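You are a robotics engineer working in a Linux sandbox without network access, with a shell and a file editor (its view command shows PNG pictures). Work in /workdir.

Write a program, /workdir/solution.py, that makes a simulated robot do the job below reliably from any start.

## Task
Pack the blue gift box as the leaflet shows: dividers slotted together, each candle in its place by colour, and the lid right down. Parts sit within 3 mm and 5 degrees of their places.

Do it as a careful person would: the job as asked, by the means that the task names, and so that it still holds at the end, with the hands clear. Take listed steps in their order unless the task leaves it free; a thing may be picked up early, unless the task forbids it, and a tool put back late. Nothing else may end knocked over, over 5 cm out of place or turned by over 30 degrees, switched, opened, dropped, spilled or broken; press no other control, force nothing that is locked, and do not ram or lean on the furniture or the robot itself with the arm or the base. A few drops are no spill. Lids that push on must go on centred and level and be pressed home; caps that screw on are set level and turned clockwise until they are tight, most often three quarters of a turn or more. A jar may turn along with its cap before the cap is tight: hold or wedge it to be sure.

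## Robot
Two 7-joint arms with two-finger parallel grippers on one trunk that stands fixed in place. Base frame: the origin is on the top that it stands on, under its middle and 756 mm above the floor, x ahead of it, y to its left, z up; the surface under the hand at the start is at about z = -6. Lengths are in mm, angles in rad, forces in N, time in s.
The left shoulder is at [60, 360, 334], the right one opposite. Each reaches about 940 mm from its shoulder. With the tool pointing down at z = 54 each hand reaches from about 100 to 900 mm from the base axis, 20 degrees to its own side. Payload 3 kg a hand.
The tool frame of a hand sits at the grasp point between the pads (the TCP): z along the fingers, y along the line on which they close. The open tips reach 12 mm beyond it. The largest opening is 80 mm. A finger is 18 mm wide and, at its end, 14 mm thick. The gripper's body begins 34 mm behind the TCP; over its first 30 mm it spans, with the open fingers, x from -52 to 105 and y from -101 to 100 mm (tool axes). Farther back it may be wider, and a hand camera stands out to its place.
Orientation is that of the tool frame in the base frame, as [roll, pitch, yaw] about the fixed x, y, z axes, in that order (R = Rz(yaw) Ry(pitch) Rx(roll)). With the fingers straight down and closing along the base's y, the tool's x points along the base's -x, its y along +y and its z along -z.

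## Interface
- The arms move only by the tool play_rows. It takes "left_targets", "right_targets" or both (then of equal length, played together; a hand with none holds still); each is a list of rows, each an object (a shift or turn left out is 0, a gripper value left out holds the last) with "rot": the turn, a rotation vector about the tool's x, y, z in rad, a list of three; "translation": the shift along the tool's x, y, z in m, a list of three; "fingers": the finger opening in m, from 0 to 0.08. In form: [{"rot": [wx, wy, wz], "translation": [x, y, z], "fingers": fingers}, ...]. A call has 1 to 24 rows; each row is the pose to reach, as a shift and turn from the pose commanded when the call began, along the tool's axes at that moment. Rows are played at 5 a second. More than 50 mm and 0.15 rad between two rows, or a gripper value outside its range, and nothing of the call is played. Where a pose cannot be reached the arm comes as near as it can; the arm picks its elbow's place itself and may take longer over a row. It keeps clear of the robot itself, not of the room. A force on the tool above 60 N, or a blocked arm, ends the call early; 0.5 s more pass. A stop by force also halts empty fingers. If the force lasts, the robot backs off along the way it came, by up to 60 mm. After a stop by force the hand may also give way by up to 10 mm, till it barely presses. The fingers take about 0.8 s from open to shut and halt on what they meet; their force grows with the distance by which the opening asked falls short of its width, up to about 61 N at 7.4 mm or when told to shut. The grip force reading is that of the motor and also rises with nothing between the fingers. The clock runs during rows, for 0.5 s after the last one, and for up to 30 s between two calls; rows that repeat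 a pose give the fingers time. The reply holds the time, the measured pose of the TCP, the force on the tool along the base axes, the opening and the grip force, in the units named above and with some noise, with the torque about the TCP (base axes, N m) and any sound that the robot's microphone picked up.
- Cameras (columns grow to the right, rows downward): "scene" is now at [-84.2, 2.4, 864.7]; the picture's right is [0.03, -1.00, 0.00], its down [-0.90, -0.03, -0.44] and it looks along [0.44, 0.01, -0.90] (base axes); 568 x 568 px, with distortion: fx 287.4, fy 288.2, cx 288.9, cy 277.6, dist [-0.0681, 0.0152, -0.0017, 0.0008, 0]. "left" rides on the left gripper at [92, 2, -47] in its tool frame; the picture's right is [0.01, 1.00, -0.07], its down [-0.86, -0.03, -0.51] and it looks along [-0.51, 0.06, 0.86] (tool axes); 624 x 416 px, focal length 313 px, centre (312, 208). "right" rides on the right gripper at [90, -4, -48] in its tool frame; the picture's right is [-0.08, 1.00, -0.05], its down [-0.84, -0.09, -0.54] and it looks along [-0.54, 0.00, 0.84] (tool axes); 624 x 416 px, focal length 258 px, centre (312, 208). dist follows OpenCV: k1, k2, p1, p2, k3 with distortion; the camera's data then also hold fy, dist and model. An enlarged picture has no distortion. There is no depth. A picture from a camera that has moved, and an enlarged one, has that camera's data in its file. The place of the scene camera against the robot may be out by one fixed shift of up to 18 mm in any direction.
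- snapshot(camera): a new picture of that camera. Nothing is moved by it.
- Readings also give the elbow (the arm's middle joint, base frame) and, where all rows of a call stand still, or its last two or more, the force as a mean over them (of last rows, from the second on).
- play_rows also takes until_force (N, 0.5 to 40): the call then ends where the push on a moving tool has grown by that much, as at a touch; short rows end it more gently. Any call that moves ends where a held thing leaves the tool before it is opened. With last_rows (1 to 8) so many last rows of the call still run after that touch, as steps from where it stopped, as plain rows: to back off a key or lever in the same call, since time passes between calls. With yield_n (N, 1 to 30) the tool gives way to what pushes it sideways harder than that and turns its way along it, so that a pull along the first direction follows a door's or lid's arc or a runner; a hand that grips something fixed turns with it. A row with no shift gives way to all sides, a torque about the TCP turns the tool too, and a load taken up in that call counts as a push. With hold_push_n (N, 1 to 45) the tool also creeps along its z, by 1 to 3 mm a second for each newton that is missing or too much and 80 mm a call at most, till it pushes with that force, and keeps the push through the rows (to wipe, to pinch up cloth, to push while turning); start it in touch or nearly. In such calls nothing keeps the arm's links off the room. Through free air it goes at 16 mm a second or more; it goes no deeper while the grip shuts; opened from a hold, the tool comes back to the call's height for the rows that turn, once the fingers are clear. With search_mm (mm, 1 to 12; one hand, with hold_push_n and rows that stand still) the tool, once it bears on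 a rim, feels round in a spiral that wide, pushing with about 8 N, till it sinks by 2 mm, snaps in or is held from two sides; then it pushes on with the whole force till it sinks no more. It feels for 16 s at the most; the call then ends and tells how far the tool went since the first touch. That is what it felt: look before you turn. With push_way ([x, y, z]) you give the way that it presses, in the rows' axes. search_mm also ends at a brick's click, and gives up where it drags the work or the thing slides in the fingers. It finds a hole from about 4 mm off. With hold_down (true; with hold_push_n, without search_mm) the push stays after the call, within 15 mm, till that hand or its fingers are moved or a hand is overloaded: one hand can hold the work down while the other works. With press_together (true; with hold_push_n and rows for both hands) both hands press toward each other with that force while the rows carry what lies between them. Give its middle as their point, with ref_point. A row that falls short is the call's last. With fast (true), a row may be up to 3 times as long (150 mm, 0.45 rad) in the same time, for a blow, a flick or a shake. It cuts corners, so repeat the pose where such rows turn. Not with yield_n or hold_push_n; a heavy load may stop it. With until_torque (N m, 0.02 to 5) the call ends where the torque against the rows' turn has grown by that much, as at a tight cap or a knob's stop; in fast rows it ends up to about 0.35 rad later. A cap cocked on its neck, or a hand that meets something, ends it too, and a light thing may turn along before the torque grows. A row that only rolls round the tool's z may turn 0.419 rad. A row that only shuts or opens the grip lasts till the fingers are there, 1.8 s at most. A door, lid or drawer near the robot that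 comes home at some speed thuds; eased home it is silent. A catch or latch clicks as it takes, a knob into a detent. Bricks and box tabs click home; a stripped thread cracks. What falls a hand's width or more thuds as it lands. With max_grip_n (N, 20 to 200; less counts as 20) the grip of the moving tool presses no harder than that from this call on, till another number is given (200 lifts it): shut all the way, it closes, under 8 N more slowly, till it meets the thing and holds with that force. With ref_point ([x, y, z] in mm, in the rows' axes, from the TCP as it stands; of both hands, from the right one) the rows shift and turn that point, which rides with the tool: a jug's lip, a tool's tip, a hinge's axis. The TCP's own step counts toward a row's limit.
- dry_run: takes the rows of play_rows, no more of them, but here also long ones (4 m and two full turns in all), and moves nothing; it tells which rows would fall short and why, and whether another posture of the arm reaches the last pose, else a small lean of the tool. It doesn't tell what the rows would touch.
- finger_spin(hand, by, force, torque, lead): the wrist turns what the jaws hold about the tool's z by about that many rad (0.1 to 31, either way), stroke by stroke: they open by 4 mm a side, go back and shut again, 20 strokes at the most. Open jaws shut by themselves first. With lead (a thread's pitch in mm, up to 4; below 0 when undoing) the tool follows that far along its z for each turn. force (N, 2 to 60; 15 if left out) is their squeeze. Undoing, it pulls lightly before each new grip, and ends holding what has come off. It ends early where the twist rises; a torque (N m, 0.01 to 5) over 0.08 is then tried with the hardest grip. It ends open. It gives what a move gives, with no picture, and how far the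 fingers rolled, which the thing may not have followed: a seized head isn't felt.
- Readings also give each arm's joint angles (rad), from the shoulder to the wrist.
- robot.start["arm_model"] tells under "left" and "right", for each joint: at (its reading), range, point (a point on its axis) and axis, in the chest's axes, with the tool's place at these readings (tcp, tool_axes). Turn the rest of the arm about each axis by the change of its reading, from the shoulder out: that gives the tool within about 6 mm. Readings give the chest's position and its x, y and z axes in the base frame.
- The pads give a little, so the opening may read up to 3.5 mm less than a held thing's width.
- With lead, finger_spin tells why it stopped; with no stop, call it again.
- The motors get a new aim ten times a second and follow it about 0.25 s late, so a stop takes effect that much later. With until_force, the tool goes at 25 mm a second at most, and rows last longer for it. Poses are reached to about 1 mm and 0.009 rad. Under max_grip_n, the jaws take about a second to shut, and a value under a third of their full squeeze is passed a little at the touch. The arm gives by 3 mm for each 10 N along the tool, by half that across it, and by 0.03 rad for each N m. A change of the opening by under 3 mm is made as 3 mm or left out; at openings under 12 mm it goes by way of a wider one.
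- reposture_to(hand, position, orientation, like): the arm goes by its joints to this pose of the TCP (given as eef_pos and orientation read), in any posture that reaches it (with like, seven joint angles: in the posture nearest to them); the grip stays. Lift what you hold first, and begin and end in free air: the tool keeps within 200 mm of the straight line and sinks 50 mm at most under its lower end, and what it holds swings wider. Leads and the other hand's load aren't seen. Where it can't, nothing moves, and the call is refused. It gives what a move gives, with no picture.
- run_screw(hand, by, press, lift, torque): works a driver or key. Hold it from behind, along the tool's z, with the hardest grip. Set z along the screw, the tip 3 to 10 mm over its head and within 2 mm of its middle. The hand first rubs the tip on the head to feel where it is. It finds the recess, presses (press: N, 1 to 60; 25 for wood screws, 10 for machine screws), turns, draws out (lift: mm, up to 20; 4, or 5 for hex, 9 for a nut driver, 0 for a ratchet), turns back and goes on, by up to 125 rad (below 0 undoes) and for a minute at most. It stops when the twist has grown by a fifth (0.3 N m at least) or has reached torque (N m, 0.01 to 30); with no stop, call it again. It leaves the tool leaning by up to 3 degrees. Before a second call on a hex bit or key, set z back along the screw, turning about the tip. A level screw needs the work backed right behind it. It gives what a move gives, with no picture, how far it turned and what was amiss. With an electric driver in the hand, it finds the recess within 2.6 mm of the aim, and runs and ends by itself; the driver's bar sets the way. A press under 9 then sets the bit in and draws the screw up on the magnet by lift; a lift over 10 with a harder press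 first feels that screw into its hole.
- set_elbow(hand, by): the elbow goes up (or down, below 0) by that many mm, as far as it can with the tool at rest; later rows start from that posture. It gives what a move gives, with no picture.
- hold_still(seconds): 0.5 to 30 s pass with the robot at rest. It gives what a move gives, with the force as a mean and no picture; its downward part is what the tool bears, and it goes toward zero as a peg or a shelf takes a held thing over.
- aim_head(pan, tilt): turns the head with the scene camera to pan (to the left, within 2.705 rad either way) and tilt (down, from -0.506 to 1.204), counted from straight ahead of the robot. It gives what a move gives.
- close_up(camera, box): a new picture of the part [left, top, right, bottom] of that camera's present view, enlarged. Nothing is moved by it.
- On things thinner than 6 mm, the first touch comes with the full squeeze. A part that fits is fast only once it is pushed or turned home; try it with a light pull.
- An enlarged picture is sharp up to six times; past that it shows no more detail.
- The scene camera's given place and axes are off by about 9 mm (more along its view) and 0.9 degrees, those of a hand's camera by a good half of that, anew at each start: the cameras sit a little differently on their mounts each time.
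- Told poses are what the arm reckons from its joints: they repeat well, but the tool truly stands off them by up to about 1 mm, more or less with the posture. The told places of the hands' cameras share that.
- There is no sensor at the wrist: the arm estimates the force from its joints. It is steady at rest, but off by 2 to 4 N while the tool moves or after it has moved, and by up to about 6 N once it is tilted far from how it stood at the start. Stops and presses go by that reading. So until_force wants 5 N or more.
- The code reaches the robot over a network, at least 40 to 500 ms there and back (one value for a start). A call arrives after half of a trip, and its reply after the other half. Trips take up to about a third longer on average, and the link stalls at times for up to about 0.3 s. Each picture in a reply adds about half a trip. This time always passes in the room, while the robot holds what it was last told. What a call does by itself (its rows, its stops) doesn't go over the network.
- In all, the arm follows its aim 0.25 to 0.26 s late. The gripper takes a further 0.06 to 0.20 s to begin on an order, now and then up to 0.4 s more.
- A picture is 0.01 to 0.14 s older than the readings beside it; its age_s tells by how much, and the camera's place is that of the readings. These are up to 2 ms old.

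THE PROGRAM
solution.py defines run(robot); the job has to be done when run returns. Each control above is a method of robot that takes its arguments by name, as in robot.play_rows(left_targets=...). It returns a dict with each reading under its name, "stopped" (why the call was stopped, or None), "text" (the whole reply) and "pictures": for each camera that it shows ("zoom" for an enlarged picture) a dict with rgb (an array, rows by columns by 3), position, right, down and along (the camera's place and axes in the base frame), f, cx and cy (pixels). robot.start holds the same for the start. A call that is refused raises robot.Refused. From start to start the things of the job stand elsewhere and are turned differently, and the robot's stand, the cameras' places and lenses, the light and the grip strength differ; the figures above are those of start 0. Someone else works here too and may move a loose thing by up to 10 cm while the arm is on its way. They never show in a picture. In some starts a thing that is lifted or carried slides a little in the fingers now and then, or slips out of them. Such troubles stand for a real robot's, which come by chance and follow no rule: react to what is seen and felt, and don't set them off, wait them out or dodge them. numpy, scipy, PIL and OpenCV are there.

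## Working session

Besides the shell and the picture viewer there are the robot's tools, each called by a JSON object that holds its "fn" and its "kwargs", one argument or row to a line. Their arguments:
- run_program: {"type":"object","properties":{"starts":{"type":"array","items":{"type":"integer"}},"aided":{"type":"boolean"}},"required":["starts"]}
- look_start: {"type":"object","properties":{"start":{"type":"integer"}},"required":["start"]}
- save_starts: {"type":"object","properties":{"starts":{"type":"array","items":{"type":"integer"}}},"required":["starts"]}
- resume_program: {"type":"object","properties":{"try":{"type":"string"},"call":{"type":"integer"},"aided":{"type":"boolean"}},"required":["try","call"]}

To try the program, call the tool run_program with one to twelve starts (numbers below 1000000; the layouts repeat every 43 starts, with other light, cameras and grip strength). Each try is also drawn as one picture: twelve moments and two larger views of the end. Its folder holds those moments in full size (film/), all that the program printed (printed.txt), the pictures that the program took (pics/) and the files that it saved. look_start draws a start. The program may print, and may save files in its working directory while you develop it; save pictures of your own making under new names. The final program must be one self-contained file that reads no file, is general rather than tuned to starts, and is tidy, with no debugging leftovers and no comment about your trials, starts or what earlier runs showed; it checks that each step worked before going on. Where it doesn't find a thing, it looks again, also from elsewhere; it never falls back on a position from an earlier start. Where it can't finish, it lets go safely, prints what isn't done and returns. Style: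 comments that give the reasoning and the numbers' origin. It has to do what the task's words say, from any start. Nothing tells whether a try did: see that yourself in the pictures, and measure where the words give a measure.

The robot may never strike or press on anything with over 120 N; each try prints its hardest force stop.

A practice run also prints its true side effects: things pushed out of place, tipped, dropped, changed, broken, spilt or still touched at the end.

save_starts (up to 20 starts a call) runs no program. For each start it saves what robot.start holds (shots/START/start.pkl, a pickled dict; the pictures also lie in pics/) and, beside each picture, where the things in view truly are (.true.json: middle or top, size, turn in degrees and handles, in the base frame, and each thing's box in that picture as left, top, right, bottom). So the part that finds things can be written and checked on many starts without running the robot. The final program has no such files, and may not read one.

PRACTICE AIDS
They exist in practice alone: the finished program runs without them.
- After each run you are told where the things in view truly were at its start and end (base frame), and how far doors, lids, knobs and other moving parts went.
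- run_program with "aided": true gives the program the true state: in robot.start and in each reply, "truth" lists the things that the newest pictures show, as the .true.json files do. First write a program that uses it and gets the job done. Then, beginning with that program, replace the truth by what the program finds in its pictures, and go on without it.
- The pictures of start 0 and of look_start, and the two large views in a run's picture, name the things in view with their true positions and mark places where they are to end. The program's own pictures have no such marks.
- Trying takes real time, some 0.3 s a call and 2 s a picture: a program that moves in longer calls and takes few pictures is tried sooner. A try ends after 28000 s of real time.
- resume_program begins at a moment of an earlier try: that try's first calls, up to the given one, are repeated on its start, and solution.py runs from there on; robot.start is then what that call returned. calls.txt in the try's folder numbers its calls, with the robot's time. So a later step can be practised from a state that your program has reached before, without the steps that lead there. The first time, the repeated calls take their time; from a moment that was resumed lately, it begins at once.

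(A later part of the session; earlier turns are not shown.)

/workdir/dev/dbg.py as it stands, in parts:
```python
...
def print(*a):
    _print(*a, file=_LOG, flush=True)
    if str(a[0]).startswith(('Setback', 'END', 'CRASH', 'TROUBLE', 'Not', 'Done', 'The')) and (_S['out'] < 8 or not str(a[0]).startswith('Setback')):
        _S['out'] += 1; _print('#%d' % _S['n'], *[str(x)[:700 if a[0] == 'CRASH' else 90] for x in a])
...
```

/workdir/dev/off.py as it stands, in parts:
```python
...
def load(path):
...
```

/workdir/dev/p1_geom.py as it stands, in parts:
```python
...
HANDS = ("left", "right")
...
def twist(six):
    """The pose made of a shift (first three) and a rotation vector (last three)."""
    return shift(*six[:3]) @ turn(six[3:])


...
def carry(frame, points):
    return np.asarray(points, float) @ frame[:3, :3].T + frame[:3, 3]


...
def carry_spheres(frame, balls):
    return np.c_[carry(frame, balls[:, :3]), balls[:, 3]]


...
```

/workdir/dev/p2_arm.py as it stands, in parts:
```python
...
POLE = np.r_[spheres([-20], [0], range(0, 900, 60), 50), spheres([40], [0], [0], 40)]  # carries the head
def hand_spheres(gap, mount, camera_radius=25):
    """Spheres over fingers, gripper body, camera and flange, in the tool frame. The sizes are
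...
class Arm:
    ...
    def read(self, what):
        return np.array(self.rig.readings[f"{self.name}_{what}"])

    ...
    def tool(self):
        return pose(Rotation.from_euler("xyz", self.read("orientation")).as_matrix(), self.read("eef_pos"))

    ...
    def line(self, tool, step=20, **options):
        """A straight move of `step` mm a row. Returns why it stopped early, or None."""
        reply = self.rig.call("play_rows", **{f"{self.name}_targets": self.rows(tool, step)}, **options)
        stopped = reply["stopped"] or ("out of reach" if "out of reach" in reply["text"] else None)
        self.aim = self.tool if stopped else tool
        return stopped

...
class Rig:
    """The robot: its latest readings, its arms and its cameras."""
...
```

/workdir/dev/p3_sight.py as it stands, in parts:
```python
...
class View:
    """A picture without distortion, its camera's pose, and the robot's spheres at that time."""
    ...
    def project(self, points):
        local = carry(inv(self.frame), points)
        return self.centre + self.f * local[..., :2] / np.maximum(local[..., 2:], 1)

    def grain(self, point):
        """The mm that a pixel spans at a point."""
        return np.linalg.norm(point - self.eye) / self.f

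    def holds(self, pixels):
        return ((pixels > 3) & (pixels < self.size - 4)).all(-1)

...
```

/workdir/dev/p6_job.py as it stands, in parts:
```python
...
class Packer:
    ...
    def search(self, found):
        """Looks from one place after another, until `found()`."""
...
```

{"fn": "run_program", "kwargs": {
  "starts": [11,15],
  "aided": true
}}

```text
start 11: the program crashed; ended at 26 s after 11 calls; force stops 0; side effects: none; picture: runs/022_start11/film.png
truly, at the start (base frame, mm): gift box middle [430.0, -74.0, 16.0], turned -50.0 degrees; long divider middle [269.0, 215.0, 28.0], turned 94.0 degrees; short divider middle [313.0, 217.0, 28.0], turned 94.0 degrees; short divider middle [357.0, 220.0, 28.0], turned 94.0 degrees; cream votive middle [483.0, 335.0, 37.0], turned -15.0 degrees; purple votive middle [438.0, 225.0, 38.0], turned 109.0 degrees; yellow votive middle [301.0, -457.0, 37.0], turned 16.0 degrees; yellow votive middle [282.0, -299.0, 37.0], turned -90.0 degrees; purple votive middle [365.0, 116.0, 38.0], turned -170.0 degrees; cream votive middle [274.0, -238.0, 37.0], turned 115.0 degrees; gift box lid middle [465.0, -336.0, 41.0], turned -114.0 degrees; gift box leaflet middle [673.0, -368.0, 131.0], turned -84.0 degrees; lid board middle [409.0, -345.0, 3.0], turned -85.0 degrees; yellow t-shirt middle [634.0, 31.0, 44.0], its own corners (two of the hem, then the upper outer ends) [[532.0, 63.0, 0.0], [565.0, 48.0, 0.0], [541.0, -18.0, 29.0], [541.0, -5.0, 2.0]], the middle of its top edge [694.0, 15.0, 77.0], 12% lying open; divider board middle [352.0, 220.0, 9.0], turned -86.0 degrees
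truly, at the end (base frame, mm): gift box middle [430.0, -74.0, 16.0], turned -50.0 degrees; long divider middle [269.0, 215.0, 28.0], turned 94.0 degrees; short divider middle [313.0, 217.0, 28.0], turned 94.0 degrees; short divider middle [236.0, 44.0, 5.0], turned 95.0 degrees; cream votive middle [482.0, 335.0, 38.0], turned -15.0 degrees; purple votive middle [438.0, 225.0, 38.0], turned 109.0 degrees; yellow votive middle [301.0, -457.0, 37.0], turned 16.0 degrees; yellow votive middle [282.0, -299.0, 37.0], turned -90.0 degrees; purple votive middle [365.0, 116.0, 38.0], turned -170.0 degrees; cream votive middle [274.0, -238.0, 37.0], turned 115.0 degrees; gift box lid middle [465.0, -336.0, 41.0], turned -114.0 degrees; divider board middle [352.0, 220.0, 9.0], turned -86.0 degrees; lid board middle [409.0, -345.0, 3.0], turned -85.0 degrees; yellow t-shirt middle [634.0, 31.0, 44.0], its own corners (two of the hem, then the upper outer ends) [[532.0, 63.0, 0.0], [565.0, 48.0, 0.0], [541.0, -18.0, 29.0], [541.0, -5.0, 2.0]], the middle of its top edge [694.0, 15.0, 77.0], 12% lying open
Traceback (most recent call last):
  File "solution.py", line 1839, in run
    p=flat(240,40,h+110,yaw)@DOWN; L.glide(p@turn(X*0.3)); L.fingers(40); L.glide(raised(p,80))
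                                   ~~~~~~~^^^^^^^^^^^^^^^
  File "solution.py", line 431, in glide
    raise Trouble(f"the {self.name} arm was stopped: {stopped}")
<run_path>.Trouble: the left arm was stopped: stopped in row 11 (left hand): the held thing left the tool; the commanded pose is now the measured one

start 15: the program ran to its end; ended at 84 s after 39 calls; force stops 0; side effects: none; picture: runs/022_start15/film.png
truly, at the start (base frame, mm): gift box middle [384.0, 10.0, 10.0], turned 75.0 degrees; long divider middle [296.0, 309.0, 21.0], turned 84.0 degrees; short divider middle [338.0, 305.0, 21.0], turned 84.0 degrees; short divider middle [379.0, 301.0, 21.0], turned 84.0 degrees; cream votive middle [279.0, -322.0, 30.0], turned 81.0 degrees; purple votive middle [440.0, 386.0, 30.0], turned 32.0 degrees; yellow votive middle [476.0, 317.0, 30.0], turned 162.0 degrees; yellow votive middle [247.0, -198.0, 30.0], turned 80.0 degrees; purple votive middle [502.0, 399.0, 30.0], turned 89.0 degrees; cream votive middle [208.0, -358.0, 30.0], turned -66.0 degrees; gift box lid middle [399.0, -344.0, 34.0], turned -95.0 degrees; divider board middle [375.0, 302.0, 4.0], turned -96.0 degrees; gift box leaflet middle [606.0, -366.0, 126.0], turned -91.0 degrees; yellow t-shirt middle [613.0, 47.0, 39.0], its own corners (two of the hem, then the upper outer ends) [[515.0, 89.0, -5.0], [546.0, 71.0, -5.0], [515.0, 7.0, 24.0], [517.0, 21.0, -3.0]], the middle of its top edge [671.0, 25.0, 72.0], 12% lying open; lid board middle [334.0, -298.0, -2.0], turned -89.0 degrees
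truly, at the end (base frame, mm): gift box middle [384.0, 10.0, 10.0], turned 75.0 degrees; short divider middle [337.0, 305.0, 21.0], turned 84.0 degrees; short divider middle [218.0, 42.0, -6.0], turned 84.0 degrees; cream votive middle [279.0, -322.0, 30.0], turned 81.0 degrees; purple votive middle [439.0, 386.0, 30.0], turned 31.0 degrees; yellow votive middle [475.0, 317.0, 30.0], turned 162.0 degrees; yellow votive middle [247.0, -198.0, 30.0], turned 80.0 degrees; purple votive middle [501.0, 399.0, 30.0], turned 89.0 degrees; cream votive middle [208.0, -358.0, 30.0], turned -66.0 degrees; gift box lid middle [399.0, -344.0, 34.0], turned -95.0 degrees; divider board middle [374.0, 302.0, 4.0], turned -96.0 degrees; lid board middle [334.0, -298.0, -2.0], turned -89.0 degrees; gift box leaflet middle [606.0, -366.0, 126.0], turned -91.0 degrees; yellow t-shirt middle [613.0, 47.0, 39.0], its own corners (two of the hem, then the upper outer ends) [[515.0, 89.0, -5.0], [546.0, 71.0, -5.0], [515.0, 7.0, 24.0], [517.0, 21.0, -3.0]], the middle of its top edge [671.0, 25.0, 72.0], 12% lying open
{'name': 'short divider', 'centre': [218.0, 42.0, -6.0], 'size': [87.0, 2.0, 30.0], 'yaw': 84.0, 'tilt': 90, 'foot_top_z': [-7.0, -5.0]}
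stopped in row 14 (left hand): the force on the tool changed by as much as was asked; the commanded pose now lies on the row's line, as far along as the tool got [218.4  42.4   5.9] -7.0
[218.4  42.4   5.9] [-1.  -1.3  1. ]
gap 29.1 16.6 [218.4  42.5   5.9] [-0.9 -1.2  0.4]
None 29.1
[{'name': 'short divider', 'centre': [337.0, 305.0, 21.0], 'size': [87.0, 2.0, 30.0], 'yaw': 84.0, 'tilt': 0, 'foot_top_z': [6.0, 36.0]}, {'name': 'short divider', 'centre': [217.0, 42.0, 54.0], 'size': [87.0, 2.0, 30.0], 'yaw': 84.0, 'tilt': 90, 'foot_top_z': [53.0, 55.0]}]
29.1
{'name': 'short divider', 'centre': [218.0, 42.0, -6.0], 'size': [87.0, 2.0, 30.0], 'yaw': 84.0, 'tilt': 90, 'foot_top_z': [-7.0, -5.0]}
stopped in row 13 (left hand): the force on the tool changed by as much as was asked; the commanded pose now lies on the row's line, as far along as the tool got [217.6  41.5   6.1] -7.0
[217.6  41.4   6.1] [-0.9 -0.6  1. ]
gap 28.6 49.2 [217.6  41.4   6.1] [-0.9 -1.1  0.6]
None 28.6
[{'name': 'short divider', 'centre': [337.0, 305.0, 21.0], 'size': [87.0, 2.0, 30.0], 'yaw': 84.0, 'tilt': 0, 'foot_top_z': [6.0, 36.0]}, {'name': 'short divider', 'centre': [218.0, 42.0, 55.0], 'size': [87.0, 2.0, 30.0], 'yaw': 84.0, 'tilt': 90, 'foot_top_z': [53.0, 56.0]}]
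28.6
```

```bash
cd /workdir && cat > dev/t13.py <<'E'
exec(open('/workdir/dev/off.py').read())
import re
def show(run,n,cal):
    start,log=pickle.load(open(run+'/rec.pkl','rb'))
    class R: pass
    R.start=start; rig=Rig(R)
    for _,_,r in log[:n]:
        if isinstance(r,dict): rig.readings.update(r)
    cam=log[n-1][1]['camera']; pic=dict(log[n-1][2]['pictures']['zoom'],rgb=np.array(Image.open(f'{run}/r{n:03d}.jpg')))
    C={h:twist(np.array(cal[h])/[1,1,1,57.3,57.3,57.3]) for h in cal}
    v=View(pic,C[cam],POLE); o=rig.arms[cam].other; m=o.mount@C[o.name]
    im=np.uint8(255*(pic['rgb']/255)**.6).copy()
    P=np.array(list(itertools.product((-21,21),(-21,21),(-25,0))))
    px=v.project(carry(o.tool@m,P))
    for i,j in itertools.combinations(range(8),2):
        if (P[i]!=P[j]).sum()==1: cv2.line(im,tuple(px[i].astype(int)),tuple(px[j].astype(int)),(255,0,0),1)
    for b in carry_spheres(o.tool,hand_spheres(o.gap,m)):
        if b[3]>10: cv2.circle(im,tuple(v.project(b[:3]).astype(int)),int(b[3]/v.grain(b[:3])),(0,255,0),1)
    return im,v.holds(px).all()
out=[]
for s in (13,7,11,15,17,4):
    run=f'runs/019_start{s}'; txt=open(run+'/log.txt').read()
    cal={h:np.array(re.search(r'calibrate %s -> \[(.*?)\]'%h,txt)[1].split(),float) for h in HANDS}
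    k=0
    for n in re.findall(r'#(\d+) t\d+ (?:measure_held|inspect)  ->',txt):
        try: im,ok=show(run,int(n),cal)
        except Exception as e: continue
        if (ok and k<1) or (s,n)==(13,'325'): out.append(im); k+=1
print(len(out))
out=(out*4)[:4]
Image.fromarray(np.vstack([np.hstack(out[:2]),np.hstack(out[2:4])])).save('m.png')
E
python3 dev/t13.py
```

```text
3
```

View /workdir/m.png

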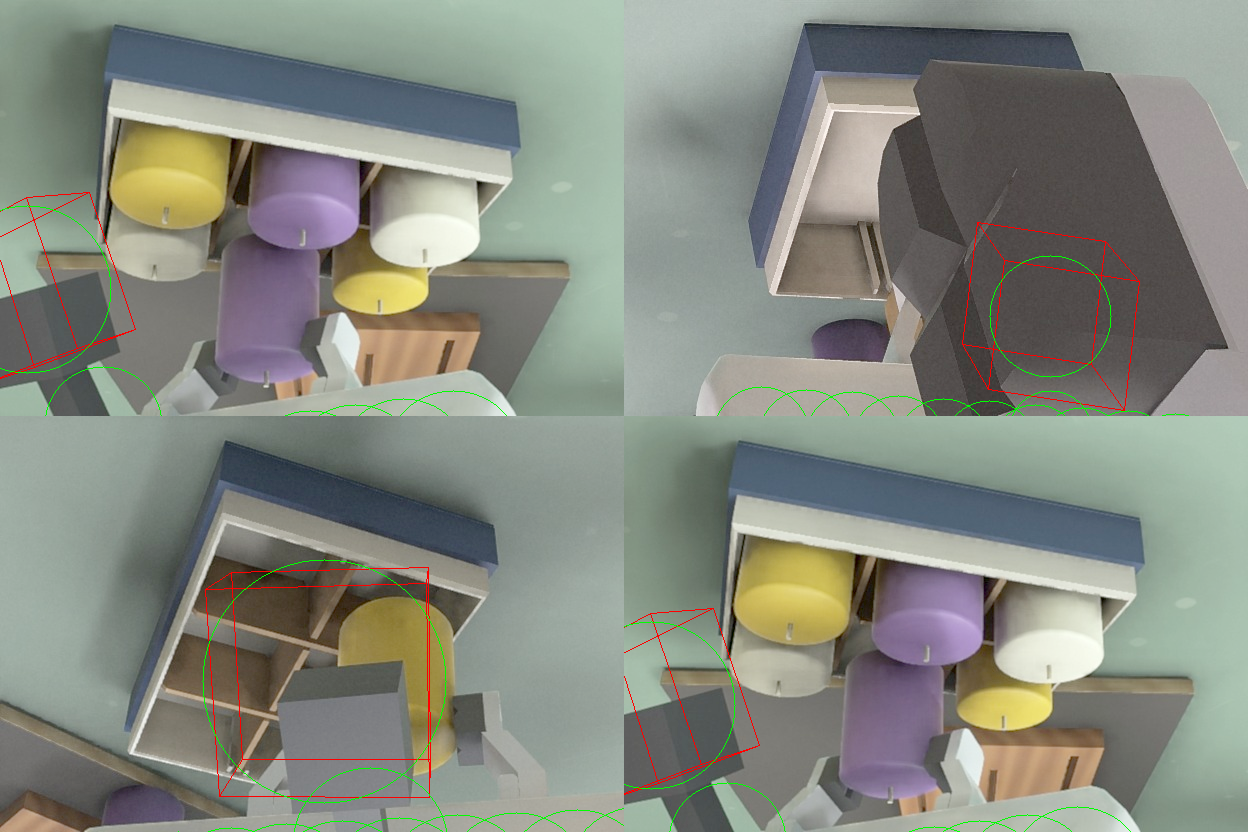

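```bash
cd /workdir && ls && ls dev && cat mk.sh && wc -l dev/p*.py && cat dev/p1_geom.py
```

```text
dev
m.png
m2.png
mk.sh
mont.py
pics
runs
shots
show_truth.py
solution.py
start0
truth_all.txt
cal.pkl
collect.py
dbg.py
kin0.py
layouts.pkl
layouts.py
off.py
old
p1_geom.py
p2_arm.py
p3_sight.py
p4_parts.py
p5_bench.py
p6_job.py
probe1.py
probe2.py
rec.py
replay.py
t1.py
t10.py
t11.py
t12.py
t13.py
t2.py
t3.py
t4.py
t5.py
t6.py
t7.py
t8.py
t9.py
#!/bin/sh
cd /workdir; cat dev/p1_geom.py dev/p2_arm.py dev/p3_sight.py dev/p4_parts.py dev/p5_bench.py dev/p6_job.py $1 > solution.py; python3 -c "import ast;ast.parse(open('solution.py').read())"; wc -l solution.py
  222 dev/p1_geom.py
  272 dev/p2_arm.py
  286 dev/p3_sight.py
  189 dev/p4_parts.py
  344 dev/p5_bench.py
  512 dev/p6_job.py
   23 dev/probe1.py
   28 dev/probe2.py
 1876 total
import collections
import contextlib
import functools
import itertools

import cv2
import numpy as np
from scipy import ndimage
from scipy.spatial.distance import cdist
from scipy.spatial.transform import Rotation

HANDS = ("left", "right")
X, Y, Z = np.eye(3)


class Trouble(Exception):
    """A step did not work; its caller may look again and try anew."""


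class Blocked(Trouble):
    """An arm has no free way to where it should go."""


# ---------------------------------------------------------------- geometry
# Poses are 4 x 4 matrices, lengths are in mm. A solid is convex and is kept as its planes
# (rows n, d with n.p + d > 0 outside), which serves both for clearance and for sight lines.

def unit(v):
    v = np.asarray(v, float)
    return v / (np.linalg.norm(v, axis=-1, keepdims=True) + 1e-12)


def pose(turn_matrix=np.eye(3), place=(0, 0, 0)):
    out = np.eye(4)
    out[:3, :3], out[:3, 3] = turn_matrix, place
    return out


def shift(*place):
    return pose(place=place)


def turn(vector):
    return pose(cv2.Rodrigues(np.array(vector, float))[0])


def twist(six):
    """The pose made of a shift (first three) and a rotation vector (last three)."""
    return shift(*six[:3]) @ turn(six[3:])


def untwist(frame):
    return np.r_[frame[:3, 3], Rotation.from_matrix(frame[:3, :3]).as_rotvec()]


def inv(frame):
    return pose(frame[:3, :3].T, -frame[:3, :3].T @ frame[:3, 3])


def carry(frame, points):
    return np.asarray(points, float) @ frame[:3, :3].T + frame[:3, 3]


def about(point, move):
    """A move whose turn goes about a point instead of the origin."""
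    return shift(*point) @ move @ shift(*-point)


def flat(x, y, z, yaw=0.0):
    return shift(x, y, z) @ turn(Z * yaw)


def yaw_of(frame):
    return np.arctan2(frame[1, 0], frame[0, 0])


DOWN = pose(np.diag([-1.0, 1.0, -1.0]))  # the tool with its fingers straight down


def block(low, high):
    return np.r_[np.c_[np.eye(3), -np.array(high, float)], np.c_[-np.eye(3), low]]


def drum(radius, bottom, top):
    a = np.arange(16) * np.pi / 8
    return np.r_[np.c_[np.cos(a), np.sin(a), 0 * a, 0 * a - radius],
                 [[0, 0, 1, -top], [0, 0, -1, bottom]]]


def moved(frame, solids):
    back = inv(frame)
    return [planes @ back for planes in solids]


def clearance(centres, radii, solids):
    """The least gap between spheres (..., n, 3) and solids; it errs low beside an edge."""
    points = centres.reshape(-1, 3).T
    gap = np.full(points.shape[1], 1e3)
    for planes in solids:
        gap = np.minimum(gap, (planes[:, :3] @ points + planes[:, 3:]).max(0))
    return (gap.reshape(centres.shape[:-1]) - radii).min(-1)


def sphere_gap(centres, radii, others):
    """The least gap between spheres (..., n, 3) and other spheres (rows x, y, z, r)."""
    spans = cdist(centres.reshape(-1, 3), others[:, :3]) - others[:, 3]
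    return (spans.min(1).reshape(centres.shape[:-1]) - radii).min(-1)


def apart(balls, others):
    return sphere_gap(balls[:, :3], balls[:, 3], others)


def spheres(xs, ys, zs, radius):
    return np.array([(*p, radius) for p in itertools.product(xs, ys, zs)], float)


def swept(frames, balls):
    """The centres of spheres at each of several frames, and their radii."""
    frames = np.asarray(frames)
    return balls[:, :3] @ np.swapaxes(frames[..., :3, :3], -1, -2) + frames[..., None, :3, 3], balls[:, 3]


def carry_spheres(frame, balls):
    return np.c_[carry(frame, balls[:, :3]), balls[:, 3]]


# -------------------------------------------------------------- kinematics

def spin(axis, angles):
    return Rotation.from_rotvec(np.outer(angles, axis)).as_matrix()


def apply(turns, vectors):
    return (turns @ vectors[..., None])[..., 0]


def angle_about(axis, u, v):
    """The turn about the axis that brings u nearest to v."""
    return np.arctan2(np.cross(u, v) @ axis, (u * v).sum(-1) - (u @ axis) * (v @ axis))


def two_angles(first, second, u, v, branch):
    """Turns about two crossing axes that take u to v (Paden and Kahan's second problem)."""
    c, normal = first @ second, np.cross(first, second)
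    a = (v @ first - c * (u @ second)) / (1 - c * c)
    b = (u @ second - c * (v @ first)) / (1 - c * c)
    rest = ((v * v).sum(-1) - a * a - b * b - 2 * a * b * c) / (1 - c * c)
    via = np.outer(a, first) + np.outer(b, second) + np.outer(branch * np.sqrt(abs(rest)), normal)
    return angle_about(first, via, v), angle_about(second, u, via), rest > 0


class Chain:
    """One arm's joints, from the arm model that the robot gives at the start."""

    def __init__(self, model, chest):
        self.at = np.array(model["at"])
        self.low, self.high = np.array(model["range"]).T
        self.point = carry(chest, model["point"])
        self.axis = unit(np.array(model["axis"]) @ chest[:3, :3].T)
        axes = Rotation.from_matrix(np.array(model["tool_axes"]).T).as_matrix()
        self.tool = chest @ pose(axes, model["tcp"])

    def forward(self, postures):
        """Tool poses, joint points and joint axes for rows of joint angles."""
        change = np.atleast_2d(postures) - self.at
        link = np.tile(np.eye(4), (len(change), 1, 1))
        points, axes = [], []
        for point, axis, angles in zip(self.point, self.axis, change.T):
            points.append(link[:, :3, :3] @ point + link[:, :3, 3])
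            axes.append(link[:, :3, :3] @ axis)
            link[:, :3, :3] = link[:, :3, :3] @ spin(axis, angles)
            link[:, :3, 3] = points[-1] - link[:, :3, :3] @ point
        return link @ self.tool, points, axes

    def postures(self, tool, margin=0.05):
        """All postures for a tool pose. The last joint is swept; the rest then follows in
        closed form, as three axes meet in the shoulder and two in the wrist."""
        a, (shoulder, elbow, wrist, flange) = self.axis, self.point[[0, 3, 4, 6]]
        sweep = np.arange(self.low[6] + margin, self.high[6] - margin, 0.03) - self.at[6]
        q7, wrist_branch, shoulder_branch = (g.ravel() for g in np.meshgrid(sweep, [-1, 1], [-1, 1]))
        whole = tool @ inv(self.tool)
        link6 = whole[:3, :3] @ spin(a[6], -q7)
        reach = carry(whole, flange) + link6 @ (wrist - flange) - shoulder
        upper, fore = np.linalg.norm(shoulder - elbow), np.linalg.norm(wrist - elbow)
        bend = (upper ** 2 + fore ** 2 - (reach ** 2).sum(1)) / (2 * upper * fore)
        folded = angle_about(a[3], wrist - elbow, shoulder - elbow)
        q4 = folded - np.sign(folded) * np.arccos(np.clip(bend, -1, 1))
        q5, q6, wrist_ok = two_angles(a[4], a[5], apply(link6.transpose(0, 2, 1), -reach),
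                                      spin(a[3], -q4) @ (shoulder - elbow) + elbow - wrist, wrist_branch)
        link3 = link6 @ spin(a[5], -q6) @ spin(a[4], -q5) @ spin(a[3], -q4)
        q1, q2, shoulder_ok = two_angles(a[0], a[1], a[2], link3 @ a[2], shoulder_branch)
        q3 = angle_about(a[2], a[1], spin(a[1], -q2) @ spin(a[0], -q1) @ link3 @ a[1])
        q = (np.c_[q1, q2, q3, q4, q5, q6, q7] + self.at - self.low) % (2 * np.pi) + self.low
        inside = ((q > self.low + margin - 1e-6) & (q < self.high - margin)).all(1)
        return q[inside & wrist_ok & shoulder_ok & (abs(bend) < 0.99)]

    def strain(self, postures):
        """How awkward postures are: joints near their ends, a low elbow, a stretched arm, a
        forearm rolled onto its back."""
        room = np.minimum(postures - self.low, self.high - postures)
        _, points, axes = self.forward(postures)
        stretch = np.linalg.norm(points[4] - points[0], axis=1) / self.length()
        return (3 * np.exp(-room / 0.15).sum(1) + 4 * axes[3][:, 2] ** 2
                + 0.3 * postures[:, 2] ** 2 + 3 * np.exp((stretch - 1) / 0.02)
                + 5 * (points[3][:, 2] < points[0][:, 2]) + 3 * np.maximum(0, abs(postures[:, 4]) - 1.5))

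    def length(self):
        shoulder, elbow, wrist = self.point[[0, 3, 4]]
        return np.linalg.norm(shoulder - elbow) + np.linalg.norm(wrist - elbow)

    def links(self, postures):
        """Tool poses, and spheres (centres, radii) that cover the arm from shoulder to wrist.
        The links are about 120 mm thick in the pictures, and twice that across the joints."""
        tools, p, a = self.forward(postures)
        along = a[4] * ((p[3] - p[4]) * a[4]).sum(1, keepdims=True)
        balls = [(p[0] + side * 65 * a[1], 62) for side in (-1, 0, 1)]
        balls += [(p[0] + t * (p[2] - p[0]), 62) for t in (0.25, 0.5, 0.75)]
        balls += [(p[3] + side * 50 * a[3], 62) for side in (-1, 1)]
        balls += [(p[4] + t * along, 58) for t in (1, 0.8, 0.6, 0.4, 0.2, 0)]
        balls += [(p[4] + t * along + side * 75 * a[5], 50) for side in (-1, 1) for t in (0, 0.25)]
        return tools, np.stack([b[0] for b in balls], 1), np.array([b[1] for b in balls], float)
```

```bash
cd /workdir && cat dev/p2_arm.py
```

```text
# ------------------------------------------------------------------ motion

NO_SPHERES = np.zeros((0, 4))
ELBOW_ROOM = 45  # between the two arms: the robot stops an arm some 30 mm short of the other
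POLE = np.r_[spheres([-20], [0], range(0, 900, 60), 50), spheres([40], [0], [0], 40)]  # carries the head


def hand_spheres(gap, mount, camera_radius=25):
    """Spheres over fingers, gripper body, camera and flange, in the tool frame. The sizes are
    those of the robot's description; the body's slim waist is measured from pictures."""
    inner = gap / 2
    both = lambda *ys: [side * (inner + y) for side in (-1, 1) for y in ys]
    camera = mount[:3, 3] - 14 * mount[:3, 2]
    return np.r_[spheres([-6, 0, 6], both(3, 11), [-3, 9], 3.3),
                 spheres([-4, 4], both(15), [-14], 6), spheres([-4, 4], both(18), [-26], 7),
                 spheres([0], np.linspace(-82, 82, 11), [-55], 22),
                 spheres([0], np.linspace(-72, 72, 5), [-76], 32),
                 spheres([-41], [-7, 7], [-48, -64], 13),
                 [(*camera, camera_radius), (60, 0, -75, 18), (0, 0, -130, 50), (0, 0, -180, 55), (0, 0, -235, 55)],
                 spheres([0], [-55, 55], [-128], 35)]


class Arm:
    """One arm: its readings, its camera's mount, and moves that keep clear of known things."""

    def __init__(self, rig, name):
        self.rig, self.name = rig, name
        start = rig.readings
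        self.side = 1 if name == "left" else -1
        self.chain = Chain(start["arm_model"][name],
                           pose(np.array(start["chest axes"]).T, start["chest position"]))
        self.aim = self.tool
        self.mount = inv(self.tool) @ told_pose(start["pictures"][name])
        self.part = self.grip = self.width = None  # what it holds, the tool's pose on that, the width there
        self.failures = []                         # tool poses at which something went wrong
        self.bulk = np.array([ball for ball in hand_spheres(0, self.mount) if ball[3] > 24])
        x, y, _ = self.chain.point[0]
        self.column = np.r_[spheres([x], [y], range(70, 300, 35), 60), spheres([x - 20, x - 80], [y], [10], 92)]
        self.guard = drum(105, 25, 400) @ shift(-x, -y, 0)  # round the column: the robot lets no hand in

    def read(self, what):
        return np.array(self.rig.readings[f"{self.name}_{what}"])

    @property
    def tool(self):
        return pose(Rotation.from_euler("xyz", self.read("orientation")).as_matrix(), self.read("eef_pos"))

    @property
    def gap(self):
        return float(self.read("finger_gap"))

    @property
    def other(self):
        return self.rig.arms["left" if self.name == "right" else "right"]

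    @property
    def load(self):
        """Spheres over what the hand carries, in the tool frame."""
        return carry_spheres(inv(self.grip), self.part.spheres) if self.part else NO_SPHERES

    def body(self, posture=None, gap=None):
        """Spheres over links and hand, as the arm stands now or in a given posture."""
        tools, centres, radii = self.chain.links(self.read("joint angles") if posture is None else posture)
        hand = hand_spheres(self.gap if gap is None else gap, self.mount)
        return np.r_[np.c_[centres[0], radii], carry_spheres(self.tool if posture is None else tools[0], hand)]

    def looking(self, point, yaw, distance, tilt=0.0):
        """The tool pose that has a point in the middle of the hand camera's picture."""
        attitude = turn(Z * yaw) @ DOWN @ turn(Y * tilt)
        return shift(*(point - carry(attitude @ self.mount, [0, 0, distance]))) @ attitude

    def hand_room(self, tools, solids, gap):
        """The hand's clearance at tool poses, from things and from the robot's fixed parts. The
        robot's own guard takes the camera to be smaller than it is."""
        hand = swept(tools, hand_spheres(gap, self.mount))
        return np.min([clearance(*hand, solids), sphere_gap(*hand, POLE),
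                       clearance(*swept(tools, hand_spheres(gap, self.mount, 9)), [self.guard, self.other.guard])], axis=0)

    def link_room(self, postures, solids, beside):
        """The links' clearance from things, from the robot itself and from `beside` (spheres)."""
        tools, centres, radii = self.chain.links(postures)
        room = np.minimum(clearance(centres, radii, solids + [self.other.guard]), sphere_gap(centres, radii, np.r_[POLE, beside]) - 10)
        hand, sizes = swept(tools, self.bulk)
        spans = np.linalg.norm(hand[:, :, None] - centres[:, None, :6], axis=-1)  # shoulder and upper arm
        return np.minimum(room, (spans - sizes[:, None] - radii[:6]).min((1, 2)))

    def plan(self, tools, solids, beside=NO_SPHERES):
        """(cost, posture) for the first tool pose, such that the others follow without a change
        of posture; the cost is infinite where there is none."""
        postures = costs = None
        for tool in tools[::-1]:
            options = self.chain.postures(tool)
            if len(options):
                options = options[self.link_room(options, solids, beside) > 12]
            if not len(options):
                return np.inf, None
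            strain = self.chain.strain(options)
            if postures is not None:
                jump = np.linalg.norm(options[:, None] - postures, axis=-1)
                strain = np.maximum(strain, (costs + np.where(jump < 1.2, 2 * jump ** 2, np.inf)).min(1))
            postures, costs = options, strain
        costs = costs + 0.25 * np.linalg.norm(postures - self.read("joint angles"), axis=1)
        return costs.min(), postures[costs.argmin()]

    def route(self, goal, solids):
        """Closely spaced postures from here to the goal: straight through joint space where
        that is free, else by the shortest of many random detours."""
        start, hand = self.read("joint angles"), np.r_[hand_spheres(self.gap, self.mount), self.load]
        beside = np.r_[self.other.body(), carry_spheres(self.other.tool, self.other.load)] + [0, 0, 0, 20]
        if apart(self.body(goal), beside) + 20 < ELBOW_ROOM - 5:
            raise Blocked(f"the {self.other.name} arm is in the way")

        def room(postures):
            tools = self.chain.forward(postures)[0]
            return np.min([self.link_room(postures, solids, beside), sphere_gap(*swept(tools, hand), beside),
                           clearance(*swept(tools, hand), solids), self.hand_room(tools, [], self.gap)], axis=0)

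        ends = np.minimum(room(np.array([start, goal])), 20) - 2
        random = np.random.default_rng(0)
        thirds = np.linspace(start, goal, 4)[1:3]
        bends = random.normal(size=(400, 1, 7)) + 0.5 * random.normal(size=(400, 2, 7))
        detours = np.clip(thirds + bends * np.linspace(0, 0.7, 400)[:, None, None],
                          self.chain.low + 0.06, self.chain.high - 0.06)
        for vias in detours:
            knots = [start, *vias, goal]
            path = np.vstack([np.linspace(a, b, 2 + int(abs(b - a).max() / 0.08))
                              for a, b in zip(knots, knots[1:])])
            # 18 mm are kept, except close to an end that is itself tighter.
            near = np.linalg.norm(path[:, None] - [start, goal], axis=-1)
            needed = np.minimum(18, (ends + 15 * near).min(1))
            if (room(path[::4]) > needed[::4]).all() and (room(path) > needed).all():
                return path
        raise Blocked(f"no free way for the {self.name} arm")

    def travel(self, tool, posture, solids):
        """Goes through free air by the joints, in legs so short that the robot's own way
        between their ends is the one that was checked."""
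        path = self.route(posture, solids)
        tools = self.chain.forward(path)[0]
        tools[-1] = tool
        places = tools[:, :3, 3]

        def off_chord(points):
            return np.linalg.norm(np.cross(points - points[0], unit(points[-1] - points[0])), axis=1).max()

        def one_leg(i, j):
            steps = path[i:j + 1] - path[i]
            bent = np.linalg.norm(steps - np.outer(steps @ unit(steps[-1]), unit(steps[-1])), axis=1).max()
            sinks = min(places[i, 2], places[j, 2]) - places[i:j + 1, 2].min()
            return bent < 0.01 and sinks < 30 and off_chord(places[i:j + 1]) < 140

        i = 0
        while i < len(path) - 1:
            j = next((j for j in range(len(path) - 1, i, -1) if one_leg(i, j)), i + 1)
            while j > i and not self.hop(tools[j], path[j]):
                j = (i + j) // 2
            if j == i:
                j += 1
                self.glide(tools[j])
            i = j

    def hop(self, tool, posture):
        """One leg by the joints. Returns False where the robot finds no way for it."""
        try:
            reply = self.rig.call("reposture_to", hand=self.name, position=tool[:3, 3].tolist(), like=posture.tolist(),
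                                  orientation=Rotation.from_matrix(tool[:3, :3]).as_euler("xyz").tolist())
        except Trouble:
            return False
        self.aim = self.tool if reply["stopped"] else tool
        if reply["stopped"]:
            raise Trouble(f"the {self.name} arm was stopped: {reply['stopped']}")
        return True

    def rows(self, tool, step):
        move = untwist(inv(self.aim) @ tool)
        count = max(np.linalg.norm(move[:3]) / step, np.linalg.norm(move[3:]) / 0.1, 1)
        count = min(24, int(np.ceil(count)))
        return [{"translation": (move[:3] * k / count / 1000).tolist(), "rot": (move[3:] * k / count).tolist()}
                for k in range(1, count + 1)]

    def reaches(self, tool):
        return "fall short" not in self.rig.call("dry_run", **{f"{self.name}_targets": self.rows(tool, 20)})["text"]

    def line(self, tool, step=20, **options):
        """A straight move of `step` mm a row. Returns why it stopped early, or None."""
        reply = self.rig.call("play_rows", **{f"{self.name}_targets": self.rows(tool, step)}, **options)
        stopped = reply["stopped"] or ("out of reach" if "out of reach" in reply["text"] else None)
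        self.aim = self.tool if stopped else tool
        return stopped

    def settle(self, tool, within):
        """Comes down onto a pose until the readings agree with it. The joints stick by about
        0.5 mm against the way they last went, so each try ends going down, as the next move will."""
        aim = tool
        for _ in range(4):
            self.glide(shift(0, 0, 8) @ aim)
            self.glide(aim, 3)
            miss = untwist(inv(self.tool) @ tool)
            if max(np.linalg.norm((tool - self.tool)[:2, 3]), 60 * np.linalg.norm(miss[3:])) < within:
                break
            aim = tool @ inv(self.tool) @ aim

    def glide(self, tool, step=20):
        """A straight move through what should be free air."""
        stopped = self.line(tool, step)
        if stopped:
            raise Trouble(f"the {self.name} arm was stopped: {stopped}")

    def fingers(self, gap, **options):
        self.rig.call("play_rows", **{f"{self.name}_targets": [{"fingers": gap / 1000}] * 2}, **options)

    @contextlib.contextmanager
    def trying(self, tool):
        """Notes a tool pose at which the enclosed steps fail, so that the next plan differs."""
        try:
            yield
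        except Trouble:
            self.failures.append(tool)
            raise

    def failures_near(self, tool):
        return sum(np.linalg.norm(untwist(inv(failed) @ tool) / [25, 25, 25, 0.2, 0.2, 0.2]) < 1 for failed in self.failures)

    def take_hold(self, part, width):
        self.part, self.grip, self.width, part.holder = part, inv(part.frame) @ self.tool, width, self
        self.check_hold()

    def check_hold(self):
        """Brings the held part's pose up to date. It counts as lost unless the opening fits it;
        the pads give by up to 3.5 mm."""
        part = self.part
        part.frame = self.tool @ inv(self.grip)
        if not max(self.width / 3, self.width - 5) < self.gap < self.width + 3:
            self.part, part.holder, part.trust = None, None, 0.0
            raise Trouble(f"the {part.shape.name} isn't in the fingers")

    def lift(self, height):
        """Lifts the held part straight up till its foot is at a height, or as far as the arm can."""
        self.check_hold()
        self.line(shift(0, 0, max(0, height - self.part.corners[:, 2].min())) @ self.aim, 8)
        self.check_hold()

    def let_go(self, opening):
        self.fingers(opening)
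        self.part.holder, self.part = None, None
        self.line(shift(0, 0, 75) @ self.aim, 10)
        self.fingers(80)


class Rig:
    """The robot: its latest readings, its arms and its cameras."""

    def __init__(self, robot):
        self.robot = robot
        self.readings = dict(robot.start)
        self.lenses = dict(robot.start["pictures"])
        self.arms = {name: Arm(self, name) for name in HANDS}

    def call(self, control, **arguments):
        try:
            reply = getattr(self.robot, control)(**arguments)
        except self.robot.Refused as refusal:
            raise Trouble(f"{control} was refused: {refusal}") from refusal
        self.readings.update(reply)
        return reply


def told_pose(picture):
    axes = np.array([picture["right"], picture["down"], picture["along"]]).T
    return pose(Rotation.from_matrix(axes).as_matrix(), picture["position"])
```

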